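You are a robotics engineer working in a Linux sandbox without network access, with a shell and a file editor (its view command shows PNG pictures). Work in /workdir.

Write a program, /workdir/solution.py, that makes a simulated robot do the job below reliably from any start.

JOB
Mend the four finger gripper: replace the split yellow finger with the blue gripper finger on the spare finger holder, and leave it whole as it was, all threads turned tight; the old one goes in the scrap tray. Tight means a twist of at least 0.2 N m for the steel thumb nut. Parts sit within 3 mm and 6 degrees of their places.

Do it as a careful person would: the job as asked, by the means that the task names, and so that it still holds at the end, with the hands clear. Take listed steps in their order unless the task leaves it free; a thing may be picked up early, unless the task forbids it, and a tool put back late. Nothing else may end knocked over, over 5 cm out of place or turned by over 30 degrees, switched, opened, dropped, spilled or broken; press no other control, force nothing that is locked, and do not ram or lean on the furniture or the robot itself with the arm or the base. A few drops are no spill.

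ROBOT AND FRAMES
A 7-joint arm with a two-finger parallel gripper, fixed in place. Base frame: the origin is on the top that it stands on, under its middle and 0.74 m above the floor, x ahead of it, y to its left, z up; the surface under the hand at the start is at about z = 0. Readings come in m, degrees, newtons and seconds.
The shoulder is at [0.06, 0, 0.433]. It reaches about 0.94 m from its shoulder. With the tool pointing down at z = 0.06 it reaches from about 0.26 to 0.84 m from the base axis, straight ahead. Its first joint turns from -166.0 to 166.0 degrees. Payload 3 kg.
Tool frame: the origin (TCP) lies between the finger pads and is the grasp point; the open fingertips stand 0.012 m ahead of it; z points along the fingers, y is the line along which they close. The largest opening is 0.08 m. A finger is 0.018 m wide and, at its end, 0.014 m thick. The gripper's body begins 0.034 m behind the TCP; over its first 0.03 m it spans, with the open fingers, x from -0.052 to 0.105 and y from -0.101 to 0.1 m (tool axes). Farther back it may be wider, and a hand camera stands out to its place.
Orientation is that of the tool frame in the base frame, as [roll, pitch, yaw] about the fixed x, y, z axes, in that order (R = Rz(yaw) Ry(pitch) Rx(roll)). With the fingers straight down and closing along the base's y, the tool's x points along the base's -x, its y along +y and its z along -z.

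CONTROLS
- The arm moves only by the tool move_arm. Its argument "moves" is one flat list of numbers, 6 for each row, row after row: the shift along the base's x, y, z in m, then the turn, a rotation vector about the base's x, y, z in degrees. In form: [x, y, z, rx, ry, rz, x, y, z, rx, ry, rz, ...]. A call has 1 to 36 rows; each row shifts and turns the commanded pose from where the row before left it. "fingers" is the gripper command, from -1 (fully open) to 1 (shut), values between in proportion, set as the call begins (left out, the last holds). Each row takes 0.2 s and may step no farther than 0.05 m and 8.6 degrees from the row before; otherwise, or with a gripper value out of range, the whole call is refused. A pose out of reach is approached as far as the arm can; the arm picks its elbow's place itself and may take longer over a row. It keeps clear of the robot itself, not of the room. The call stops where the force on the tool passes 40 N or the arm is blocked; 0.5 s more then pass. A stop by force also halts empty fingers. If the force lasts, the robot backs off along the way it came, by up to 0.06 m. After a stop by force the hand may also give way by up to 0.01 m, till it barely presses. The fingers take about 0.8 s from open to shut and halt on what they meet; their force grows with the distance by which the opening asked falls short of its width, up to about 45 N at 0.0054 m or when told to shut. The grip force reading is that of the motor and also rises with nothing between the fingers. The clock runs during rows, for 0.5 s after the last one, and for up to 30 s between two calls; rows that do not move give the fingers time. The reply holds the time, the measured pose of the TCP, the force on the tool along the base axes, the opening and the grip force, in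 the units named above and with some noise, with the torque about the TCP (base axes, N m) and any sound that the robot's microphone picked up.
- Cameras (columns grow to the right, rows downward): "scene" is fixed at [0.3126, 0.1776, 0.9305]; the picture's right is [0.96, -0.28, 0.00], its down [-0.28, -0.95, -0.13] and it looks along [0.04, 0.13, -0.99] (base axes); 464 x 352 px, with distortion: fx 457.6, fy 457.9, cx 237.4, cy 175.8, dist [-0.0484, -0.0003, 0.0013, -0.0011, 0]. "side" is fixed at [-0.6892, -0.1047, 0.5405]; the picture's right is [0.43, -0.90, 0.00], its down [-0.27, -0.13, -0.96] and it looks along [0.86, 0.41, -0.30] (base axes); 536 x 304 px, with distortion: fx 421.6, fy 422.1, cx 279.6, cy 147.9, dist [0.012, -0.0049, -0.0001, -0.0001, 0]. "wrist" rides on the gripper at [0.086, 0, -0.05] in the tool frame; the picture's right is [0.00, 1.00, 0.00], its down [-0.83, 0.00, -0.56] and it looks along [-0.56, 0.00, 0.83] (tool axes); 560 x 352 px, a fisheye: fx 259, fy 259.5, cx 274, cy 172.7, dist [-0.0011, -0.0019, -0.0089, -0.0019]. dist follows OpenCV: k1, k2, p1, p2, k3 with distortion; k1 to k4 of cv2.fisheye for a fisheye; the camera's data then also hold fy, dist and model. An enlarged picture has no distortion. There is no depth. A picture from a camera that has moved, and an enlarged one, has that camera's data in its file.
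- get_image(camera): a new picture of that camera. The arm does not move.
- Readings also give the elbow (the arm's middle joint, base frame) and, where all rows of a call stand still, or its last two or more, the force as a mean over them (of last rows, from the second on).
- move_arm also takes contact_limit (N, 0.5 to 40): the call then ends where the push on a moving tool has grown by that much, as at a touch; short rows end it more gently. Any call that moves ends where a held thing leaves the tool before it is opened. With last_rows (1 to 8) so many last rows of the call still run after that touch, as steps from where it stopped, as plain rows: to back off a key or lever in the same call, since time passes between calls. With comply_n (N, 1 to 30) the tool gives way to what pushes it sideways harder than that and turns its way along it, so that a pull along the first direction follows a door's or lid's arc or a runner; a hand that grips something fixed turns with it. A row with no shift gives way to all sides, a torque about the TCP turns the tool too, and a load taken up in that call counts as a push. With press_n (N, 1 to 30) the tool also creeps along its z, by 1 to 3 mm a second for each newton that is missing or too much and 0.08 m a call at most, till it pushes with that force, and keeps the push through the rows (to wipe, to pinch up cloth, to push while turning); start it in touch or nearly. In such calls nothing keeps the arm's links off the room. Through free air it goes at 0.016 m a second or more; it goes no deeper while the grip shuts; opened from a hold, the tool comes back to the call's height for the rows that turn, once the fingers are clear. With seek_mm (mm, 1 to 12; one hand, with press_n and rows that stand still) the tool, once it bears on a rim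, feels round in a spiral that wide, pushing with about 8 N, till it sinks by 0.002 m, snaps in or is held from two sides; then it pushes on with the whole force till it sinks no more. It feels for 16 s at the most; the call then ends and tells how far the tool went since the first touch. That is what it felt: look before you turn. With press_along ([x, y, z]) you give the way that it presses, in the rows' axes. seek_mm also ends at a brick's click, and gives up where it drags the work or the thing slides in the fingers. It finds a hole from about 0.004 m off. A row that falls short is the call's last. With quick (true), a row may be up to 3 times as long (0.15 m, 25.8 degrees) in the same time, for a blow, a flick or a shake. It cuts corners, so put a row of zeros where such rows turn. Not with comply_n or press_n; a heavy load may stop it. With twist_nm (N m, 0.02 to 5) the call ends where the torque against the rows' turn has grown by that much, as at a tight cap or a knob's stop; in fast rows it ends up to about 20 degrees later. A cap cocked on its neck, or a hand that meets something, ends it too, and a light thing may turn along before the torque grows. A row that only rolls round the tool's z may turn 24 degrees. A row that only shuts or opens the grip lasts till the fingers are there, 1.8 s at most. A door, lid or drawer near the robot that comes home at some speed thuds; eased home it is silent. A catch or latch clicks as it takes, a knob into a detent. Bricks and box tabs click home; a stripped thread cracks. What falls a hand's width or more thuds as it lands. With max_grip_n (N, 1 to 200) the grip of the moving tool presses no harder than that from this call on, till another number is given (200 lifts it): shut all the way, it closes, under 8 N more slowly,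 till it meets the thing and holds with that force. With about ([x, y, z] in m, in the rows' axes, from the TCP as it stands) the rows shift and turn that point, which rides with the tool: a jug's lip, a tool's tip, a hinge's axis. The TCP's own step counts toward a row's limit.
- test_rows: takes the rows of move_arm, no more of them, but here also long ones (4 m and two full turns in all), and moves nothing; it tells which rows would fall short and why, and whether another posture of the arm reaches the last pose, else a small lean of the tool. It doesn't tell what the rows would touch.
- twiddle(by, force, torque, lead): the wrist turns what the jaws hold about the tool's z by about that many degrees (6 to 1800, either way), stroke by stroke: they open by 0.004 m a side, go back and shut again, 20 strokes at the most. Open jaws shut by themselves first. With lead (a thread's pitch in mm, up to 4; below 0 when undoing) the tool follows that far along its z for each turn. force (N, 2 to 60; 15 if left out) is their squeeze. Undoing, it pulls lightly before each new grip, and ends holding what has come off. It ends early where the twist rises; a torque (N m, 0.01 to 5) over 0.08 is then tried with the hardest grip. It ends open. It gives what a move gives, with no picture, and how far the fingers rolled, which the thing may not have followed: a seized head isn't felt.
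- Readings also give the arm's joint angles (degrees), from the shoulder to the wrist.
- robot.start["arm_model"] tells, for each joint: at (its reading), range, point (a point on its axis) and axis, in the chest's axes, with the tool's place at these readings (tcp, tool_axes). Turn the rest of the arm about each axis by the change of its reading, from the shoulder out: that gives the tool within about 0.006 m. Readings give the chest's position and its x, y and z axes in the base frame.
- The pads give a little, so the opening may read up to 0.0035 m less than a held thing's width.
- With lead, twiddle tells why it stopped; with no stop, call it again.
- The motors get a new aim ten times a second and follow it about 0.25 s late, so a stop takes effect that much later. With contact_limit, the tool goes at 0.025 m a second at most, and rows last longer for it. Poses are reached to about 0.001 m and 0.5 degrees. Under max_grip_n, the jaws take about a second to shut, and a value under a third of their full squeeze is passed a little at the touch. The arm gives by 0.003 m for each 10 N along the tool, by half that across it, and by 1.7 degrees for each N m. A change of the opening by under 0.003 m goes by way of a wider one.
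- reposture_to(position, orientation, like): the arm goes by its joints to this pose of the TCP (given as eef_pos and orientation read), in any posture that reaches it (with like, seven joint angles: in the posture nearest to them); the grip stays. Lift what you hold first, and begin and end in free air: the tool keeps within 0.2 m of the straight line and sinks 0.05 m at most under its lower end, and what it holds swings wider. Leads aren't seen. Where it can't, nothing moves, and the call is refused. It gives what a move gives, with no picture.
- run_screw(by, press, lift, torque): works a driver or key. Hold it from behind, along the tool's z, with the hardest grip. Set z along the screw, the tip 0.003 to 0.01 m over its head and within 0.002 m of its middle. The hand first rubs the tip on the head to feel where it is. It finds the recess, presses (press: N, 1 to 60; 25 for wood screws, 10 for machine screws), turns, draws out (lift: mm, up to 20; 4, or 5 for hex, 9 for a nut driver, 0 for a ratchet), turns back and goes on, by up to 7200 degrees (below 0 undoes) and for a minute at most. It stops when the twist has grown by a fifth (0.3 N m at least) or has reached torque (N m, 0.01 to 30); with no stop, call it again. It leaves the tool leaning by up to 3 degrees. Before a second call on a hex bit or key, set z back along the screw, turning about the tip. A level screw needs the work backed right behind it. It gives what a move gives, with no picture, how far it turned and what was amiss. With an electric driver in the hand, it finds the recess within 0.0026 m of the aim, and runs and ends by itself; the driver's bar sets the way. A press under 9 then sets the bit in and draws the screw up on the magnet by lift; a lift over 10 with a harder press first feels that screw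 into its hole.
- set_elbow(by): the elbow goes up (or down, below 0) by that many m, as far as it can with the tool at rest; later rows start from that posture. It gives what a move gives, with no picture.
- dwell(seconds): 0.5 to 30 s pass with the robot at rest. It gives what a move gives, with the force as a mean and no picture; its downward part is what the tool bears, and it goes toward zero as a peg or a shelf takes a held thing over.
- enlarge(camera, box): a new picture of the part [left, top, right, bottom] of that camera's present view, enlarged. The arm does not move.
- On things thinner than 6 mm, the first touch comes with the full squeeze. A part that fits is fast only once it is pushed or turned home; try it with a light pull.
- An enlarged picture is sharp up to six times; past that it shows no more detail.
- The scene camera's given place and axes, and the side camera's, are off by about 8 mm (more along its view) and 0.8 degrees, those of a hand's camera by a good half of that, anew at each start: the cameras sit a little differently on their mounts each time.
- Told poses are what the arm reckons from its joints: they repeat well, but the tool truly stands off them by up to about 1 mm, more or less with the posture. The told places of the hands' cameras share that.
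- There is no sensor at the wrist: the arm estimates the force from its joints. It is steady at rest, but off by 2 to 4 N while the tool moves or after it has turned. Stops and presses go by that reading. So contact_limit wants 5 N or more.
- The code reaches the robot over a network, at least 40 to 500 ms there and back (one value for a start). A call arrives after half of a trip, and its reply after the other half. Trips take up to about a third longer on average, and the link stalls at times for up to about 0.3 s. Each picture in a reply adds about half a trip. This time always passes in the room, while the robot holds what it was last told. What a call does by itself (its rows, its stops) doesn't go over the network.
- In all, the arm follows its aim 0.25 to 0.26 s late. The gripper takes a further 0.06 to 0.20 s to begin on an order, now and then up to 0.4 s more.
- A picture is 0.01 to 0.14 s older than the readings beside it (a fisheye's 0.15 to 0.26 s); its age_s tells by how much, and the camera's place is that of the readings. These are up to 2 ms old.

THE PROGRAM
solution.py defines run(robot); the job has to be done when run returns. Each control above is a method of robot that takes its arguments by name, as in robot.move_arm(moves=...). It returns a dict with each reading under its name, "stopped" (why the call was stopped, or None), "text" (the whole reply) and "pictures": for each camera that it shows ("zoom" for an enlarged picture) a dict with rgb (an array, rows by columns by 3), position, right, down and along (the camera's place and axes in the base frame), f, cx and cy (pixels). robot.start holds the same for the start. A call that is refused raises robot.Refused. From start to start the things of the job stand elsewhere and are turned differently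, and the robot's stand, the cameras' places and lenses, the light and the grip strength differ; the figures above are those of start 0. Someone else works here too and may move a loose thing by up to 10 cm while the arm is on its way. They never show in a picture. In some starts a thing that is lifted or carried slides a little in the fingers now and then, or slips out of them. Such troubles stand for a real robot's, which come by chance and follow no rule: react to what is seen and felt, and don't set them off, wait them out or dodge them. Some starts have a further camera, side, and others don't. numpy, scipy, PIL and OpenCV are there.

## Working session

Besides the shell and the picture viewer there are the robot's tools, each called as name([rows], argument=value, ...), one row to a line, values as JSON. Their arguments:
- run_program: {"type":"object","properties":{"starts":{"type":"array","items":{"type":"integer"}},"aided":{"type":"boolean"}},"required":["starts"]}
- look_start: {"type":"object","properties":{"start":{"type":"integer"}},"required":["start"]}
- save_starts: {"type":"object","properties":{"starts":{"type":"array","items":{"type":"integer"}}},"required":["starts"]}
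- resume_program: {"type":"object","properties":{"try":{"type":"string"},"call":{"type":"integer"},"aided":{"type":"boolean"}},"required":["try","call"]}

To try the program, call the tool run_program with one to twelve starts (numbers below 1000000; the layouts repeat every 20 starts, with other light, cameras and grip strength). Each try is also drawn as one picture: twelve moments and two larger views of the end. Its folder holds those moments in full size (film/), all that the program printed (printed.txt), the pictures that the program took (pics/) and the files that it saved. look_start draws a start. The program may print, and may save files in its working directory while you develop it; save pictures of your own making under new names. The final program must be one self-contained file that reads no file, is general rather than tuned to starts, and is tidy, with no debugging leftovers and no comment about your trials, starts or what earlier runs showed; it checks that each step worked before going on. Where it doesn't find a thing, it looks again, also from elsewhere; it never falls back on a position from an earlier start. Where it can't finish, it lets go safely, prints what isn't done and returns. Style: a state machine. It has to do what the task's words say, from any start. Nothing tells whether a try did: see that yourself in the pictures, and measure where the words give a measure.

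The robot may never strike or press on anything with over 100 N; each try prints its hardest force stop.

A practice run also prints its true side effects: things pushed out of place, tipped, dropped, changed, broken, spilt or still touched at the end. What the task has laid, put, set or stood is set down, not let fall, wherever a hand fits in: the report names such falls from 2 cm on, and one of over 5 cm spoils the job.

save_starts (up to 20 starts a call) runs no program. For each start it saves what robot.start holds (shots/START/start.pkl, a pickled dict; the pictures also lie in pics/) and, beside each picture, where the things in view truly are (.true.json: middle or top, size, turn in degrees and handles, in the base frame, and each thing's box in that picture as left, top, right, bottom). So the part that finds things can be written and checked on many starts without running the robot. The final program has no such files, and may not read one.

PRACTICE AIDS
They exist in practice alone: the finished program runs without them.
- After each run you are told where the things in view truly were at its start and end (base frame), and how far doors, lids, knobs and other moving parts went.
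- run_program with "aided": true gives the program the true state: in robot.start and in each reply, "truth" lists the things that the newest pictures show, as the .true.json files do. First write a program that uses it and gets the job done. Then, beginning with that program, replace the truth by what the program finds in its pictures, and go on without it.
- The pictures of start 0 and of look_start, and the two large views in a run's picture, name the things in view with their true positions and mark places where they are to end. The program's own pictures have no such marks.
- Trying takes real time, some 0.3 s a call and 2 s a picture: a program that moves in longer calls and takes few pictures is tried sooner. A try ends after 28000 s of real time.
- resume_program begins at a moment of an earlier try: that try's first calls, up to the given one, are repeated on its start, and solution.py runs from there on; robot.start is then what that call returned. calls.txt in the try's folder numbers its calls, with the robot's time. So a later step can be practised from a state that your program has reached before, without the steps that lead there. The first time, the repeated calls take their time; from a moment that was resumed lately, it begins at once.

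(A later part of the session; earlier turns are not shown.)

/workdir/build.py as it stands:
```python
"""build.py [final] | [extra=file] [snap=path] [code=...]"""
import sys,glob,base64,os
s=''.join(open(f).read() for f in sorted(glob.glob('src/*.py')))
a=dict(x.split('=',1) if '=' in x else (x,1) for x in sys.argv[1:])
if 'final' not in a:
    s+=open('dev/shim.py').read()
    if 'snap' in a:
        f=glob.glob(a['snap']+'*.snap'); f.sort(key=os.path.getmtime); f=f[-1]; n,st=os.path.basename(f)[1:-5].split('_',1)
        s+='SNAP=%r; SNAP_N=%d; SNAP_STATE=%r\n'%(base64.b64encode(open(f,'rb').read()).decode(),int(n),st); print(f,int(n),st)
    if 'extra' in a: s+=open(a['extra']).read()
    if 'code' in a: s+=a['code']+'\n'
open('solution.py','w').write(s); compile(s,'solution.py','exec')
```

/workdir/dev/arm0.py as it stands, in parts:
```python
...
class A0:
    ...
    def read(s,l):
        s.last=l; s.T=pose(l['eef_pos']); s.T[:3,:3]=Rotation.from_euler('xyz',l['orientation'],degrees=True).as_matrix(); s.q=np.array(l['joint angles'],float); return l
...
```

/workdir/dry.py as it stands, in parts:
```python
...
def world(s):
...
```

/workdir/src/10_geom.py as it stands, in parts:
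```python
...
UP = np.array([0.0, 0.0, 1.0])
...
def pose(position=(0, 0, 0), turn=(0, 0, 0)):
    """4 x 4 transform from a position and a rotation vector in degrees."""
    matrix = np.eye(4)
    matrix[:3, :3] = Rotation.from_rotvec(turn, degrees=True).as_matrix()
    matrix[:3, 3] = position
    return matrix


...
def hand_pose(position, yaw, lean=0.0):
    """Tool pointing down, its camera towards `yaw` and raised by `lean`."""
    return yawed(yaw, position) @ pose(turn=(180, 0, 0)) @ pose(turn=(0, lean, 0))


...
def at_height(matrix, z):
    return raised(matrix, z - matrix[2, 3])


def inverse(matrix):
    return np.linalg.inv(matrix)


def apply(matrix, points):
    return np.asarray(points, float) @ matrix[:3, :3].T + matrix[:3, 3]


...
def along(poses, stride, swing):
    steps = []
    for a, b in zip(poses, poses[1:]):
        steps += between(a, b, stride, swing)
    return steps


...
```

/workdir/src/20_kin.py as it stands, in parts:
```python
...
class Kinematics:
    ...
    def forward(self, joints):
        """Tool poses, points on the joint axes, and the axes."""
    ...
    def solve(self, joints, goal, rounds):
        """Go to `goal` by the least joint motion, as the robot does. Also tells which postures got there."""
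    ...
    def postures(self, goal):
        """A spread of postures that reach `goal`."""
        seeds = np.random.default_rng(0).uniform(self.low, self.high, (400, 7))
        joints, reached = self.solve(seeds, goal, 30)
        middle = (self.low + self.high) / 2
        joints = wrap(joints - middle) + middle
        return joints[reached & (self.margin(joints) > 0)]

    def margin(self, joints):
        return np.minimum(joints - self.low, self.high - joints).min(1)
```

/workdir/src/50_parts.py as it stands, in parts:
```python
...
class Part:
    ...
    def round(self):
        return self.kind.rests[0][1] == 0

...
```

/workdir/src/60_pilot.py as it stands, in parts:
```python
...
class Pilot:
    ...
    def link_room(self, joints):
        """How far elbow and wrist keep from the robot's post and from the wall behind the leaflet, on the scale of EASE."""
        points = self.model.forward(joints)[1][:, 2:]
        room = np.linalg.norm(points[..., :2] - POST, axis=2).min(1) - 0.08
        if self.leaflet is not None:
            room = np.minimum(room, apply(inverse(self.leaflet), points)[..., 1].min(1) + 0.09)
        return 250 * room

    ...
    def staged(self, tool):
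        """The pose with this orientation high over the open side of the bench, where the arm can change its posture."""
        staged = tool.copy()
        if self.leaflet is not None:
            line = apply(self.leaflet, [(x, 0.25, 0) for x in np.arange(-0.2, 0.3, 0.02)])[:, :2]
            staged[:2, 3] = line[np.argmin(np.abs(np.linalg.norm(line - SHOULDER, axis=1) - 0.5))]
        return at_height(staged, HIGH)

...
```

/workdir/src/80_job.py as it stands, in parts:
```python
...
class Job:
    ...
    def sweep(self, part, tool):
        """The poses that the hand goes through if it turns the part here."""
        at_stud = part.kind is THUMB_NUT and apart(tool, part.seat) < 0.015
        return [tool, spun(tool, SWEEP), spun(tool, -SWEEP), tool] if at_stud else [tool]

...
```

```bash
cd /workdir; cat > t16.py <<'E'
exec(open('dry.py').read().split("if __name__")[0]); V=False
def trace(P,Q,poses):
    out=[np.full(len(Q),99.) for _ in range(3)]
    for step in along(poses,0.02,6.5):
        M,ok=P.model.solve(Q,step,2)
        out=[np.minimum(a,b) for a,b in zip(out,(np.where(ok,P.model.margin(M),-99),25-np.abs(M-Q).max(1),P.link_room(M)))]; Q=M
    return np.array(out).T,Q
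for s in (0,1):
  job,R,B=world(s); P=job.pilot; nut=job.parts[-2]
  for yaw,lean in ((45,17),(225,-17)):
    T=hand_pose(nut.seat[:3,3]+0.008*UP,yaw,lean)
    Q=P.model.postures(T); e,Q=trace(P,Q,job.sweep(nut,T)); o=np.argsort(-e.min(1)); seen=[]
    for i in o:
        if e[i].min()<3: break
        if any(np.abs(Q[i]-q).max()<15 for q in seen): continue
        seen.append(Q[i]); r=[]
        for G in ([at_height(T,0.22)],[at_height(T,0.3)],[at_height(T,0.15),at_height(pose(apply(B,(-0.03,0.17,0))-T[:3,3])@T,0.15),at_height(pose(apply(B,(-0.03,0.17,0))-T[:3,3])@T,0.016)],[at_height(T,0.21),at_height(P.staged(T),0.21),P.staged(T)]):
            x,q=trace(P,Q[i:i+1],[T,*G]); r.append(x[0].round())
        print(s,yaw,Q[i].round(),e[i].round(),*r,q[0].round(),'elbow',apply(inverse(B),P.model.forward(Q[i:i+1])[1][0,3]).round(2))
E
python3 t16.py
```

```text
0 45 [-52. -34. 135. 158. 145.  19.  81.] [11. 21. 10.] [-99. -20.  17.] [-99. -21.  17.] [-99.  20.   2.] [-99. -10.  16.] [-146.  -21.  221.  109.  148.  -43.   47.] elbow [-0.26  0.16  0.66]
0 45 [  -7.   28.   44.  160. -140.   24.  -54.] [10. 21. 11.] [-99.  16.  16.] [-99.  17.  16.] [12. 20. 15.] [-99.   8.   6.] [ -56.  -47.   96.  113. -120.  -55.  -29.] elbow [-0.18 -0.18  0.68]
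0 45 [126.  33. -44. 158. 146.  18.  78.] [ 8. 21. 12.] [-99. -21.  18.] [-99. -21.  18.] [14. 20.  4.] [-99. -11.  18.] [ 44.  19.  28. 108. 156. -42.  41.] elbow [-0.26  0.15  0.67]
0 225 [ 127.   33.  -45.  158.  145.   19. -100.] [10. 21. 11.] [-99. -21.  17.] [-99. -21.  17.] [13. 20.  3.] [-99. -10.  17.] [  39.   20.   34.  109.  152.  -42. -136.] elbow [-0.26  0.15  0.67]
0 225 [-51. -34. 134. 159. 144.  20. -98.] [11. 21.  9.] [-99. -19.  16.] [-99. -21.  16.] [-99.  19.   1.] [-99. -12.  15.] [-152.  -23.  228.  110.  144.  -44. -129.] elbow [-0.27  0.16  0.66]
0 225 [ -4. -79. 126. 168. 136.  60. -44.] [ 3. 18.  4.] [-4. 19. 12.] [-5. 19. 12.] [ 1. 22. 10.] [ -3.  20. -11.] [-26. -82.  80. 137.  86.  77. -31.] elbow [-0.51  0.23  0.44]
1 45 [105.  30. -46. 161. 140.  25.  60.] [11. 21. 27.] [-99.   2.  30.] [-99.   3.  30.] [10. 20. 14.] [-99.   2.  29.] [ 175.  -36. -102.  116.  124.  -51.   55.] elbow [-0.19  0.19  0.68]
1 45 [ -38.   34.   47.  160. -143.   21.  -80.] [11. 21. 17.] [-99. -20.  25.] [-99. -21.  25.] [11. 20. 23.] [-99.  -8.  24.] [ -55.   22.  105.  144.  -45.   32. -141.] elbow [-0.26 -0.17  0.66]
1 45 [-71. -33. 131. 161. 139.  27.  64.] [11. 21. 22.] [-99.  -2.  26.] [-99.  -3.  26.] [10. 20.  9.] [-99.  -4.  25.] [ -3.  32.  73. 115. 129. -48.  51.] elbow [-0.2   0.21  0.67]
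1 45 [ 144.  -33. -134.  159. -144.   21.  -78.] [10. 21. 19.] [-99. -21.  26.] [-99. -21.  26.] [-16.  20.  25.] [-99. -11.  25.] [ 121.  -18.  -71.  145.  -39.   29. -145.] elbow [-0.25 -0.17  0.67]
1 45 [123.  42. -56. 164. 135.  36.  77.] [ 9. 20.  6.] [-99.   1.   9.] [-99.  -0.  10.] [ 7. 20. -7.] [-99.   1.   9.] [ 174.  -37. -101.  116.  122.  -52.   56.] elbow [-0.23  0.27  0.64]
1 225 [ -74.  -31.  133.  161.  140.   25. -119.] [11. 21. 26.] [-99.   2.  29.] [-99.   2.  29.] [10. 20. 13.] [-99.   1.  28.] [  -5.   35.   76.  116.  125.  -50. -126.] elbow [-0.19  0.2   0.67]
1 225 [ 109.   33.  -49.  161.  139.   27. -116.] [11. 21. 22.] [-99.  -2.  25.] [-99.  -4.  25.] [10. 20.  9.] [-99.  -4.  25.] [ 177.  -31. -107.  115.  130.  -48. -129.] elbow [-0.2   0.21  0.67]
1 225 [ -58.  -42.  125.  163.  135.   35. -103.] [ 9. 20.  7.] [-99.  -3.  11.] [-99.  -5.  11.] [ 7. 20. -6.] [-99.  -2.  10.] [  -6.   38.   79.  117.  121.  -53. -123.] elbow [-0.23  0.27  0.64]
1 225 [ -48.   41.   52.  161. -139.   27.   88.] [ 7. 20.  8.] [-99. -14.  16.] [-99. -18.  16.] [ 8. 20. 15.] [-99.  -7.  16.] [-50.  32. 100. 143. -57.  39.  46.] elbow [-0.3  -0.21  0.64]
1 225 [ 130.  -42. -127.  162. -138.   29.   85.] [ 9. 20.  6.] [-99. -21.  14.] [-99. -21.  14.] [-8. 20. 13.] [-99.  -8.  14.] [130. -32. -80. 142. -57.  39.  47.] elbow [-0.31 -0.21  0.63]
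```

```bash
cd /workdir && wc -l src/*.py dev/*.py build.py dry.py && cat src/10_geom.py src/20_kin.py src/30_shapes.py
```

```text
   109 src/10_geom.py
    52 src/20_kin.py
   161 src/30_shapes.py
   213 src/40_vision.py
   125 src/45_finding.py
    58 src/50_parts.py
   110 src/55_arm.py
   165 src/60_pilot.py
   193 src/65_eyes.py
   120 src/70_plans.py
   294 src/80_job.py
    60 dev/arm0.py
    23 dev/e1.py
     6 dev/e10.py
    39 dev/e11.py
    25 dev/e12.py
    29 dev/e13.py
    13 dev/e14.py
    17 dev/e2.py
    17 dev/e3.py
    17 dev/e4.py
    15 dev/e5.py
    24 dev/e6.py
    20 dev/e7.py
    29 dev/e8.py
    39 dev/e9.py
    23 dev/kin.py
   103 dev/lib.py
    33 dev/ov.py
    97 dev/shim.py
    12 build.py
    68 dry.py
  2309 total
"""Mends the four finger gripper: takes it apart, scraps the split finger, fits the spare, closes it again."""

import copy
from dataclasses import dataclass
from functools import cached_property, lru_cache
from itertools import islice, product

import cv2
import numpy as np
from scipy import ndimage
from scipy.spatial import ConvexHull
from scipy.spatial.transform import Rotation

UP = np.array([0.0, 0.0, 1.0])
SAME = np.eye(4)


class Trouble(Exception):
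    """A step did not work out."""


class Slipped(Trouble):
    """The held part has left the jaws."""


# ---------------------------------------------------------------- geometry

def pose(position=(0, 0, 0), turn=(0, 0, 0)):
    """4 x 4 transform from a position and a rotation vector in degrees."""
    matrix = np.eye(4)
    matrix[:3, :3] = Rotation.from_rotvec(turn, degrees=True).as_matrix()
    matrix[:3, 3] = position
    return matrix


def yawed(degrees, position=(0, 0, 0)):
    return pose(position, (0, 0, degrees))


def hand_pose(position, yaw, lean=0.0):
    """Tool pointing down, its camera towards `yaw` and raised by `lean`."""
    return yawed(yaw, position) @ pose(turn=(180, 0, 0)) @ pose(turn=(0, lean, 0))


def raised(matrix, height):
    return pose(height * UP) @ matrix


def at_height(matrix, z):
    return raised(matrix, z - matrix[2, 3])


def inverse(matrix):
    return np.linalg.inv(matrix)


def apply(matrix, points):
    return np.asarray(points, float) @ matrix[:3, :3].T + matrix[:3, 3]


def heading(vector):
    return np.degrees(np.arctan2(vector[1], vector[0]))


def spun(matrix, degrees):
    """Turned about the vertical through its own origin."""
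    return yawed(degrees, matrix[:3, 3]) @ pose(-matrix[:3, 3]) @ matrix


def tilt_of(matrix):
    return np.degrees(np.arccos(np.clip(matrix[2, 2], -1, 1)))


def wrap(degrees, period=360.0):
    return (degrees + period / 2) % period - period / 2


def difference(a, b):
    """Shift (m) and turn (rotation vector, degrees) that lead from pose a to pose b."""
    turn = Rotation.from_matrix(b[:3, :3] @ a[:3, :3].T).as_rotvec(degrees=True)
    return b[:3, 3] - a[:3, 3], turn


def apart(a, b):
    """Level distance between two poses."""
    return np.linalg.norm(a[:2, 3] - b[:2, 3])


def between(a, b, stride, swing):
    """Poses after a up to b, at most `stride` m and `swing` degrees apart."""
    shift, turn = difference(a, b)
    count = int(max(1, np.ceil(np.linalg.norm(shift) / stride), np.ceil(np.linalg.norm(turn) / swing)))
    steps = []
    for share in np.arange(1, count + 1) / count:
        step = pose(turn=turn * share) @ a
        step[:3, 3] = a[:3, 3] + shift * share
        steps.append(step)
    return steps


def along(poses, stride, swing):
    steps = []
    for a, b in zip(poses, poses[1:]):
        steps += between(a, b, stride, swing)
    return steps


def unit(vectors):
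    return vectors / np.maximum(np.linalg.norm(vectors, axis=-1, keepdims=True), 1e-12)


# ---------------------------------------------------------------- arm model

class Kinematics:
    """The arm's joints, for many postures at once."""

    def __init__(self, start):
        model, chest = start["arm_model"], np.array(start["chest position"])
        self.rest = np.array(model["at"])
        self.low, self.high = np.array(model["range"]).T
        self.points = np.array(model["point"]) + chest
        self.axes = unit(np.array(model["axis"]))
        self.cross = np.array([np.cross(np.eye(3), axis) for axis in self.axes])
        self.tool = pose(np.array(model["tcp"]) + chest)
        self.tool[:3, :3] = Rotation.from_matrix(np.array(model["tool_axes"]).T).as_matrix()

    def forward(self, joints):
        """Tool poses, points on the joint axes, and the axes."""
        angles = np.radians(joints - self.rest)[:, :, None, None]
        turns = np.eye(3) + np.sin(angles) * self.cross + (1 - np.cos(angles)) * (self.cross @ self.cross)
        frame = np.tile(np.eye(4), (len(joints), 1, 1))
        points, axes = [], []
        for i, point in enumerate(self.points):
            points.append(frame[:, :3, :3] @ point + frame[:, :3, 3])
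            axes.append(frame[:, :3, :3] @ self.axes[i])
            frame[:, :3, :3] = frame[:, :3, :3] @ turns[:, i]
            frame[:, :3, 3] = points[-1] - frame[:, :3, :3] @ point
        return frame @ self.tool, np.stack(points, 1), np.stack(axes, 1)

    def solve(self, joints, goal, rounds):
        """Go to `goal` by the least joint motion, as the robot does. Also tells which postures got there."""
        for _ in range(rounds):
            tool, points, axes = self.forward(joints)
            turn = Rotation.from_matrix(goal[:3, :3] @ tool[:, :3, :3].transpose(0, 2, 1)).as_rotvec()
            error = np.hstack([goal[:3, 3] - tool[:, :3, 3], turn])
            columns = np.concatenate([np.cross(axes, tool[:, None, :3, 3] - points), axes], 2)
            gram = columns.transpose(0, 2, 1) @ columns + 1e-5 * np.eye(6)
            step = (columns @ np.linalg.solve(gram, error[:, :, None]))[:, :, 0]
            joints = joints + np.degrees(step * np.minimum(1, 0.4 / (np.abs(step).max(1, keepdims=True) + 1e-9)))
        return joints, np.abs(error).max(1) < 0.004

    def postures(self, goal):
        """A spread of postures that reach `goal`."""
        seeds = np.random.default_rng(0).uniform(self.low, self.high, (400, 7))
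        joints, reached = self.solve(seeds, goal, 30)
        middle = (self.low + self.high) / 2
        joints = wrap(joints - middle) + middle
        return joints[reached & (self.margin(joints) > 0)]

    def margin(self, joints):
        return np.minimum(joints - self.low, self.high - joints).min(1)


# ---------------------------------------------------------------- shapes

def oblong(x, y, corner=0.0, middle=(0, 0)):
    """Outline of a rectangle with half sides x and y and rounded corners."""
    angles = np.radians([a + b for a in (0, 90, 180, 270) for b in ((0, 30, 60, 90) if corner else (45,))])
    signs = np.repeat([(1, 1), (-1, 1), (-1, -1), (1, -1)], len(angles) // 4, axis=0)
    return middle + signs * (x - corner, y - corner) + corner * np.c_[np.cos(angles), np.sin(angles)]


def circle(radius, middle=(0, 0), count=24):
    angles = np.linspace(0, 2 * np.pi, count, endpoint=False)
    return middle + radius * np.c_[np.cos(angles), np.sin(angles)]


def level(outline, *heights):
    """The outline laid at each height: an edge, or the corners of a prism."""
    return np.vstack([np.c_[outline, np.full(len(outline), z)] for z in heights])


def box(xs, ys, zs):
    return np.array([(x, y, z) for x in xs for y in ys for z in zs])


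class Shape:
    """Convex solids, with the sharp edges and round flanks by which a camera can tell their pose."""

    def __init__(self, solids, edges=(), flanks=(), spacing=0.002):
        hulls = [ConvexHull(corners) for corners in solids]
        self.corners = [hull.points[hull.vertices] for hull in hulls]
        self.planes = [np.unique(hull.equations.round(6), axis=0) for hull in hulls]
        self.vertices = np.vstack(self.corners)
        self.triangles = np.vstack([hull.points[hull.simplices] for hull in hulls])
        self.extent = self.vertices.min(0), self.vertices.max(0)
        points, tangents = [np.zeros((0, 3))], [np.zeros((0, 3))]
        for loop in edges:
            for a, b in zip(loop, np.roll(loop, -1, 0)):
                count = int(max(1, round(np.linalg.norm(b - a) / spacing)))
                points.append(a + (b - a) * (np.arange(count)[:, None] + 0.5) / count)
                tangents.append(np.tile(unit(b - a), (count, 1)))
        self.edges, self.tangents = np.vstack(points), np.vstack(tangents)
        self.flanks = np.vstack([np.zeros((0, 6)), *flanks])

    def bottom(self, place):
        return apply(place, self.vertices)[:, 2].min()

    def middle(self, place):
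        return apply(place, np.mean(self.extent, 0))

    @lru_cache(maxsize=None)
    def cloud(self, spacing):
        """Points spread over the surface."""
        points = []
        for a, b, c in self.triangles:
            count = int(max(np.linalg.norm([b - a, c - a, c - b], axis=1)) / spacing) + 1
            i, j = np.array([(i, j) for i in range(count + 1) for j in range(count + 1 - i)]).T / count
            points.append(a + i[:, None] * (b - a) + j[:, None] * (c - a))
        points = np.vstack(points)
        spread = points[np.unique(np.round(points / spacing), axis=0, return_index=True)[1]]
        return np.vstack([spread, self.vertices])

    def gap(self, points, within=0.03):
        """Least distance from the points to the shape, up to `within`; below 0 inside."""
        near = points[((points > self.extent[0] - within) & (points < self.extent[1] + within)).all(1)]
        if not len(near):
            return within
        return min((near @ planes[:, :3].T + planes[:, 3]).max(1).min(initial=within) for planes in self.planes)

    def hides(self, points, eye, slack):
        """Which points lie behind the shape, grown by `slack`, as seen from the eye."""
        hidden = np.zeros(len(points), bool)
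        for planes in self.planes:
            height = points @ planes[:, :3].T + planes[:, 3] - slack
            rise = (eye - points) @ planes[:, :3].T + 1e-12
            crossing = -height / rise
            hidden |= np.where(rise < 0, crossing, 0).max(1, initial=0) < np.where(rise > 0, crossing, 1).min(1, initial=1)
        return hidden


def flank(outline, *heights):
    """Outermost points of an upright round wall, each with its outward normal."""
    normals = circle(1.0, count=60)
    points = level(outline[np.argmax(normals @ outline.T, 1)], *heights)
    return np.hstack([points, level(normals, *np.zeros(len(heights)))])


def cross_outline(length, corner):
    block, bar = oblong(0.040, 0.045, 0.006), oblong(length, 0.017, corner)
    quarter = np.vstack([bar[:4], [(0.040, 0.017)], block[:4]])
    half = np.vstack([quarter, quarter[::-1] * (-1, 1)])
    return np.vstack([half, -half]), block, bar


# The gripper to be mended, in its own frame: x along the studs' line, z up from the table.
SLOTS = [(x, y) for x in (-0.020, 0.020) for y in (-0.025, 0.025)]
STUDS = [(-0.068, 0.0), (0.068, 0.0)]
POCKET_Z, BODY_Z, PLATE_Z, SPACER_Z, NUT_Z, STUD_Z = 0.066, 0.072, 0.076, 0.085, 0.0975, 0.103


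def make_plate():
    outline, block, bar = cross_outline(0.102, 0.006)
    holes = [oblong(0.0115, 0.0096, middle=(x, 1.008 * y)) for x, y in SLOTS]
    holes += [circle(0.0045, stud, 12) for stud in STUDS]
    return Shape([level(part, -0.004, 0.004) for part in (block, bar)],
                 [level(loop, z) for loop in [outline, *holes] for z in (-0.004, 0.004)], spacing=0.003)


def make_body():
    outline, block, bar = cross_outline(0.080, 0.008)
    solids = [level(block, 0.05, BODY_Z), level(bar, 0.05, BODY_Z), level(circle(0.04, count=12), 0, 0.05),
              box((-0.047, 0.047), (-0.047, 0.047), (0, 0.012)), *PORT.corners]
    pockets = [oblong(0.0135, 0.0135, middle=slot) for slot in SLOTS]
    return Shape(solids, [level(loop, BODY_Z) for loop in [outline, *pockets]])


def make_finger():
    """Standing on its flange, the bellows towards +x."""
    def section(z, count):
        front, side = (np.interp(z, (0.012, 0.055, 0.092), sizes) for sizes in ((0.0087, 0.0083, 0.0048), (0.0105, 0.0101, 0.0075)))
        angles = np.linspace(-np.pi / 2, np.pi / 2, count)
        belly = np.c_[(front + 0.002) * np.cos(angles) - 0.002, side * np.sin(angles)]
        return np.vstack([(-0.008, 0.0004 - side), belly, (-0.008, side - 0.0004)])

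    corner = np.array([(0.013, 0.008), (0.0118, 0.0118), (0.008, 0.013)])
    flange = np.vstack([apply(yawed(turn), level(corner, 0))[:, :2] for turn in (0, 90, 180, 270)])
    stem = [level(section(z, 7), z) for z in (0.006, 0.055, 0.094)] + [level(oblong(0.004, 0.004, middle=(-0.004, 0)), 0.098)]
    beads = [flank(section(z, 41), z - 0.001, z + 0.001) for z in np.linspace(0.0118, 0.0923, 8)]
    return Shape([level(flange, 0, 0.006), np.vstack(stem)], [level(flange, 0), level(flange, 0.006)], beads)


PORT = Shape([box((-0.018, -0.002), (0.03, 0.058), (0.015, 0.04))])
PLATE, BODY, FINGER = make_plate(), make_body(), make_finger()
BODY_TOP = Shape([level(outline, BODY_Z - 0.001, 0.08) for outline in cross_outline(0.102, 0.006)[1:]])
STUD = Shape([level(circle(0.004, count=12), BODY_Z, STUD_Z)], [level(circle(0.003, count=12), STUD_Z)],
             [flank(circle(0.004, count=60), *np.linspace(0.083, 0.1, 6))])
NUT = Shape([level(circle(0.0128, count=12), -0.0035, 0.0075), level(circle(0.008, count=12), -0.0075, 0)],
            [level(circle(radius), z) for radius, z in ((0.0121, 0.0075), (0.005, 0.0075), (0.0128, -0.0035), (0.008, -0.0075))],
            [flank(circle(0.0128, count=60), -0.002, 0.002, 0.006)])
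SPACER = Shape([level(circle(0.01, count=12), -0.005, 0.005)],
               [level(circle(radius), side * z) for radius, z in ((0.01, 0.0042), (0.0045, 0.005)) for side in (-1, 1)],
               [flank(circle(0.01, count=60), -0.002, 0.002)])
TRAY_FLOOR = 0.004
TRAY = Shape([level(oblong(0.075, 0.055, 0.008), 0, TRAY_FLOOR),
              *(box((side * 0.071, side * 0.075), (-0.052, 0.052), (0, 0.03)) for side in (-1, 1)),
              *(box((-0.072, 0.072), (side * 0.051, side * 0.055), (0, 0.03)) for side in (-1, 1))],
             [level(oblong(0.075, 0.055, 0.008), 0.03)], spacing=0.006)
LEAFLET = Shape([np.vstack([box((-0.6, 0.6), (0, -0.4), (0,)), box((-0.6, 0.6), (-0.175, -0.4), (0.27,))])])
STAND = Shape([box((-0.2, 0.148), (-0.222, 0.222), (0, 0.102))])

# The robot's own hand, in the tool frame; a jaw is given for the opening 0.
PALM = Shape([box((-0.019, 0.019), (-0.102, 0.102), (-0.034, -0.06)), box((-0.03, 0.03), (-0.102, 0.102), (-0.06, -0.105)),
              box((-0.053, -0.02), (-0.016, 0.016), (-0.044, -0.082)), box((0.074, 0.106), (-0.015, 0.015), (-0.042, -0.075)),
              np.vstack([box((0.02, 0.03), (-0.012, 0.012), (-0.085, -0.105)), box((0.075, 0.09), (-0.012, 0.012), (-0.06, -0.08))]),
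              level(circle(0.052, count=12), -0.1, -0.2)])
JAW = Shape([box((-0.009, 0.009), (0, 0.014), (-0.012, 0.012)),
             np.vstack([box((-0.009, 0.009), (0.004, 0.015), (-0.008,)), box((-0.0105, 0.0105), (0.01, 0.029), (-0.034,))])])


def jaws(tool, opening):
    return [(JAW, tool @ yawed(turn) @ pose((0, opening / 2, 0))) for turn in (0, 180)]
```

```bash
cd /workdir && cat src/55_arm.py src/60_pilot.py
```

```text
# ---------------------------------------------------------------- the robot

class Arm:
    """The robot's controls with its latest readings. `aim` is the pose that it was last told."""

    def __init__(self, robot):
        self.robot = robot
        self.note(robot.start)
        self.aim = self.tool
        self.wrist_picture = robot.start["pictures"]["wrist"]
        self.mount = inverse(self.tool) @ View(self.wrist_picture).frame
        self.steady = True

    def note(self, reply):
        self.tool = pose(reply["eef_pos"])
        self.tool[:3, :3] = Rotation.from_euler("xyz", reply["orientation"], degrees=True).as_matrix()
        self.joints, self.opening = np.array(reply["joint angles"], float), reply["opening"]
        self.force, self.torque = np.array(reply["wrist_force"]), np.array(reply["ft_torque"])
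        self.steady = False

    def move(self, *poses, stride=0.025, swing=8.0, wait=0, **options):
        """Goes through the poses after `wait` rows at rest. True if a limit among the options ended the move."""
        rows = [np.zeros(6)] * wait
        for step in along([self.aim, *poses], stride, swing):
            shift, turn = difference(self.aim, step)
            shift, turn = shift.round(4), turn.round(1)
            self.aim = pose(self.aim[:3, 3] + shift, turn) @ pose(-self.aim[:3, 3]) @ self.aim
            rows.append(np.r_[shift, turn])
        for first in range(0, len(rows), 36):
            reply = self.robot.move_arm(moves=np.ravel(rows[first:first + 36]).tolist(), **options)
            self.note(reply)
            if stop := reply["stopped"]:
                self.aim = self.tool
                if "left the tool" in stop:
                    raise Slipped("the part slipped out of the jaws")
                if "asked" not in stop:
                    raise Trouble(stop)
                return True
        return False

    def follow(self, way):
        """Goes along a way through free air."""
        self.aim = self.tool
        self.move(*way, way[-1])
        shift, turn = difference(self.tool, way[-1])
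        if np.linalg.norm(shift) > 0.006 or np.linalg.norm(turn) > 3:
            self.aim = self.tool
            raise Trouble("the arm fell short of its aim")

    def settle(self, goal):
        """Comes down on the goal exactly. The arm ignores very small steps, so corrections ride on a bob."""
        for _ in range(4):
            self.aim = self.tool
            self.move(raised(goal, 0.004), raised(goal, 0.004), goal, goal, stride=0.005, swing=3)
            shift, turn = difference(self.tool, goal)
            if np.abs(shift[:2]).max() < 0.00025 and np.abs(turn).max() < 0.25:
                break

    def feel(self, z, stride, limit=6.0):
        """Goes straight up or down to height z. False if something stays in the way."""
        for _ in range(5):
            before = self.tool[2, 3]
            if not self.move(at_height(self.aim, z), stride=stride, contact_limit=limit):
                return abs(self.tool[2, 3] - z) < 0.0012
            if abs(self.tool[2, 3] - before) < 0.001:
                break
            stride = min(stride, 0.001)
        return False

    def spread(self, opening):
        self.move(wait=1, fingers=float(np.clip(1 - opening / 0.04, -1, 1)))

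    def shut(self, squeeze):
        self.move(wait=1, fingers=1.0, max_grip_n=squeeze)
        self.move(wait=3)

    def reposture(self, goal, joints):
        orientation = Rotation.from_matrix(goal[:3, :3]).as_euler("xyz", degrees=True)
        try:
            reply = self.robot.reposture_to(position=goal[:3, 3].tolist(), orientation=orientation.tolist(), like=joints.tolist())
        except self.robot.Refused:
            return False
        self.note(reply)
        self.aim = self.tool
        if reply["stopped"]:
            raise (Slipped if "left the tool" in reply["stopped"] else Trouble)(reply["stopped"])
        return True

    def look(self, points=None, margin=0.0):
        """The wrist camera's view; if points are given, enlarged to show just them and a margin."""
        if not self.steady:
            self.note(self.robot.dwell(seconds=0.5))
            self.steady = True
        frame, screens = self.tool @ self.mount, jaws(self.tool, self.opening)
        if points is not None:
            wide = View(self.wrist_picture, frame)
            pixels = wide.project(points)
            half = max(40, int(np.ptp(pixels, axis=0).max() / 2 + margin * wide.scale(points.mean(0))))
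            if half < 150:
                middle = np.clip((pixels.min(0) + pixels.max(0)).astype(int) // 2, half, wide.size - half)
                reply = self.robot.enlarge(camera="wrist", box=np.r_[middle - half, middle + half].tolist())
                return View(reply["pictures"]["zoom"], frame, screens)
        return View(self.robot.get_image(camera="wrist")["pictures"]["wrist"], frame, screens)

    def facing(self, point, yaw, lean, distance):
        """The tool's pose at which the wrist camera faces the point from this distance."""
        tool = hand_pose((0, 0, 0), yaw, lean)
        return pose(point - apply(tool @ self.mount, (0, 0, distance))) @ tool


# ---------------------------------------------------------------- finding ways

SHOULDER = np.array([0.06, 0.0])
POST = np.array([-0.17, 0.175])
HIGH = 0.34       # the hand is above everything on the bench
LOW = 0.115       # the hand and its load are above any loose part
EASE = 6.0        # degrees that a joint keeps from its limits


def arc(start, goal, spin):
    """Poses from start to goal that go round the robot, turning by a further `spin` degrees."""
    ends = [complex(*(end[:2, 3] - SHOULDER)) for end in (start, goal)]
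    shift, turn = difference(start, goal)
    count = int(max(np.linalg.norm(shift) / 0.018, np.linalg.norm(turn + spin * UP) / 6)) + 1
    steps = []
    for share in np.arange(count + 1) / count:
        point = ends[0] * (ends[1] / ends[0]) ** share
        step = yawed(spin * share) @ pose(turn=turn * share) @ start
        step[:3, 3] = (*(SHOULDER + (point.real, point.imag)), start[2, 3] + shift[2] * share)
        steps.append(step)
    return steps


class Pilot:
    """Knows what stands on the bench, and takes the hand from place to place clear of it."""

    def __init__(self, arm, start):
        self.arm, self.model = arm, Kinematics(start)
        self.fixtures, self.parts = [(STAND, SAME)], []
        self.leaflet = None
        self.held, self.grasp = None, None      # the part in the jaws and its pose in the tool frame

    def things(self, *but):
        known = [part for part in self.parts if not part.lost and part is not self.held and part not in but]
        return self.fixtures + [(part.shape, part.place) for part in known]

    def gap(self, points, *but):
        """Distance from the points to the nearest thing, up to 3 cm."""
        things = self.things(*but) + ([] if self.leaflet is None else [(LEAFLET, self.leaflet)])
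        return min(shape.gap(apply(inverse(place), points)) for shape, place in things)

    def hand(self, tool, opening):
        """Points on the palm and on the jaws."""
        return apply(tool, PALM.cloud(0.007)), np.vstack([apply(place, JAW.cloud(0.004)) for _, place in jaws(tool, opening)])

    def tightness(self, tool, opening, *but):
        """From 0 to 1, how tight the room is for the hand to come straight down to this pose; None if there is none."""
        palm, tips = self.hand(tool, opening)
        least = palm[:, 2].min()
        if tips[:, 2].min() < 0.0005:
            return None
        for rise in (0, 0.015, 0.03, 0.05, 0.07, 0.09, 0.12):
            least = min(least, self.gap(palm + rise * UP, *but))
            if least < 0.003 or self.gap(tips + (rise + 0.002) * UP, *but) < 0.002:
                return None
        return max(0.0, 1 - least / 0.02) ** 2

    def is_free(self, tool, load, *but):
        """Whether the hand may pass here with its load, a part and its pose in the tool frame."""
        points = self.hand(tool, self.arm.opening + 0.02)
        if load:
            points += (apply(tool @ load[1], load[0].shape.cloud(0.005)),)
            but += (load[0],)
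        points = np.vstack(points)
        return points[:, 2].min() > (HIGH - 0.045 if self.leaflet is None else LOW) and self.gap(points, *but) > 0.011

    @property
    def load(self):
        return self.held and (self.held, self.grasp)

    def route(self, start, goal, load, spin=0):
        """The lowest free way: straight up or down, across, and straight to the goal."""
        for z in np.arange(min(start[2, 3], goal[2, 3]), HIGH + 0.1, 0.012):
            steps = arc(at_height(start, z), at_height(goal, z), spin)
            if all(self.is_free(step, load) for step in steps[len(steps) // 2:] + steps[:len(steps) // 2]):
                return [steps[0], *steps, steps[-1], goal]
        raise Trouble("there is no free way")

    def link_room(self, joints):
        """How far elbow and wrist keep from the robot's post and from the wall behind the leaflet, on the scale of EASE."""
        points = self.model.forward(joints)[1][:, 2:]
        room = np.linalg.norm(points[..., :2] - POST, axis=2).min(1) - 0.08
        if self.leaflet is not None:
            room = np.minimum(room, apply(inverse(self.leaflet), points)[..., 1].min(1) + 0.09)
        return 250 * room

    def ease(self, joints, poses):
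        """For each posture, how well it keeps from limits, sudden swings and the wall while the tool follows the poses."""
        ease = np.full(len(joints), 99.0)
        for step in along(poses, 0.02, 6.5):
            moved, reached = self.model.solve(joints, step, 2)
            ease = np.minimum.reduce([ease, self.model.margin(moved), np.where(reached, 99, -99),
                                      25 - np.abs(moved - joints).max(1), self.link_room(moved)])
            joints = moved
            if ease.max() < 0:
                break
        return ease

    def direct_way(self, goal, onward=()):
        """A way to the goal, from which the arm can go on through `onward`, without a change of posture."""
        turn = difference(self.arm.tool, goal)[1][2]
        needed = min(EASE, self.ease(self.arm.joints[None], [self.arm.tool] * 2)[0] - 1)
        for spin in (0, -360 * np.sign(turn))[:1 + (abs(turn) > 60)]:
            way = self.route(self.arm.tool, goal, self.load, spin)
            if self.ease(self.arm.joints[None], [self.arm.tool, *way, *onward])[0] > needed:
                return way
        return None

    def staged(self, tool):
        """The pose with this orientation high over the open side of the bench, where the arm can change its posture."""
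        staged = tool.copy()
        if self.leaflet is not None:
            line = apply(self.leaflet, [(x, 0.25, 0) for x in np.arange(-0.2, 0.3, 0.02)])[:, :2]
            staged[:2, 3] = line[np.argmin(np.abs(np.linalg.norm(line - SHOULDER, axis=1) - 0.5))]
        return at_height(staged, HIGH)

    def postures_for(self, goal, onward=()):
        """Postures at the staging place from which the goal and `onward` are reached, the best first."""
        stage = self.staged(goal)
        joints = self.model.postures(stage)
        if not len(joints):
            return joints
        ease = self.ease(joints, [stage, *self.route(stage, goal, self.load), *onward])
        for share in np.linspace(0.1, 0.9, 9):
            ease = np.minimum(ease, self.link_room(self.arm.joints + share * (joints - self.arm.joints)) + EASE)
        order = np.argsort(0.01 * np.abs(joints - self.arm.joints).max(1) - np.minimum(ease, 18))
        return joints[order][ease[order] > EASE]

    def go(self, choices):
        """Goes to the first of the choices (cost, goal, onward poses, ...) that the arm can manage, and returns that choice.

        A change of posture counts as a further cost.
        """
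        tries = [(choice[0] + extra, extra, choice) for choice in choices for extra in (0.0, 1.2)]
        for _, reposture, choice in sorted(tries, key=lambda entry: entry[0]):
            goal, onward = choice[1:3]
            if not reposture:
                if way := self.direct_way(goal, onward):
                    self.arm.follow(way)
                    return choice
            elif len(postures := self.postures_for(goal, onward)):
                self.arm.follow(self.direct_way(self.staged(self.arm.tool)) or [at_height(self.arm.tool, HIGH)])
                if any(self.arm.reposture(self.staged(goal), joints) for joints in postures[:6]):
                    self.arm.follow(self.route(self.arm.tool, goal, self.load))
                    return choice
        raise Trouble("the arm has no way to get there")

    def go_to_see(self, point, distance, leans, earlier=(), thing=None):
        """Takes the camera to where it has a clear view of the point, from another side than in the earlier views."""
        choices = []
        target = point + 0.012 * np.vstack([np.eye(3), -np.eye(3)[:2]])
        present = heading(self.arm.tool[:3, 0])
        for turn, lean in product((0, 35, -35, 70, -70, 105, -105, 140, -140, 180), leans):
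            for further in np.arange(0, 0.3, 0.025):
                tool = self.arm.facing(point, present + turn, lean, distance + further)
                if self.is_free(tool, self.load):
                    view = View(self.arm.wrist_picture, tool @ self.arm.mount)
                    screens = self.things(thing) + ([(self.held.shape, tool @ self.grasp)] if self.held else [])
                    likeness = max([unit(point - view.eye) @ unit(point - other.eye) for other in earlier], default=0)
                    cost = 2 * view.hidden(target, screens, 0).mean() + 8 * max(0, likeness - 0.8) + abs(turn) / 200 + 5 * further
                    choices.append((cost, tool, ()))
                    break
        self.go(choices)
```

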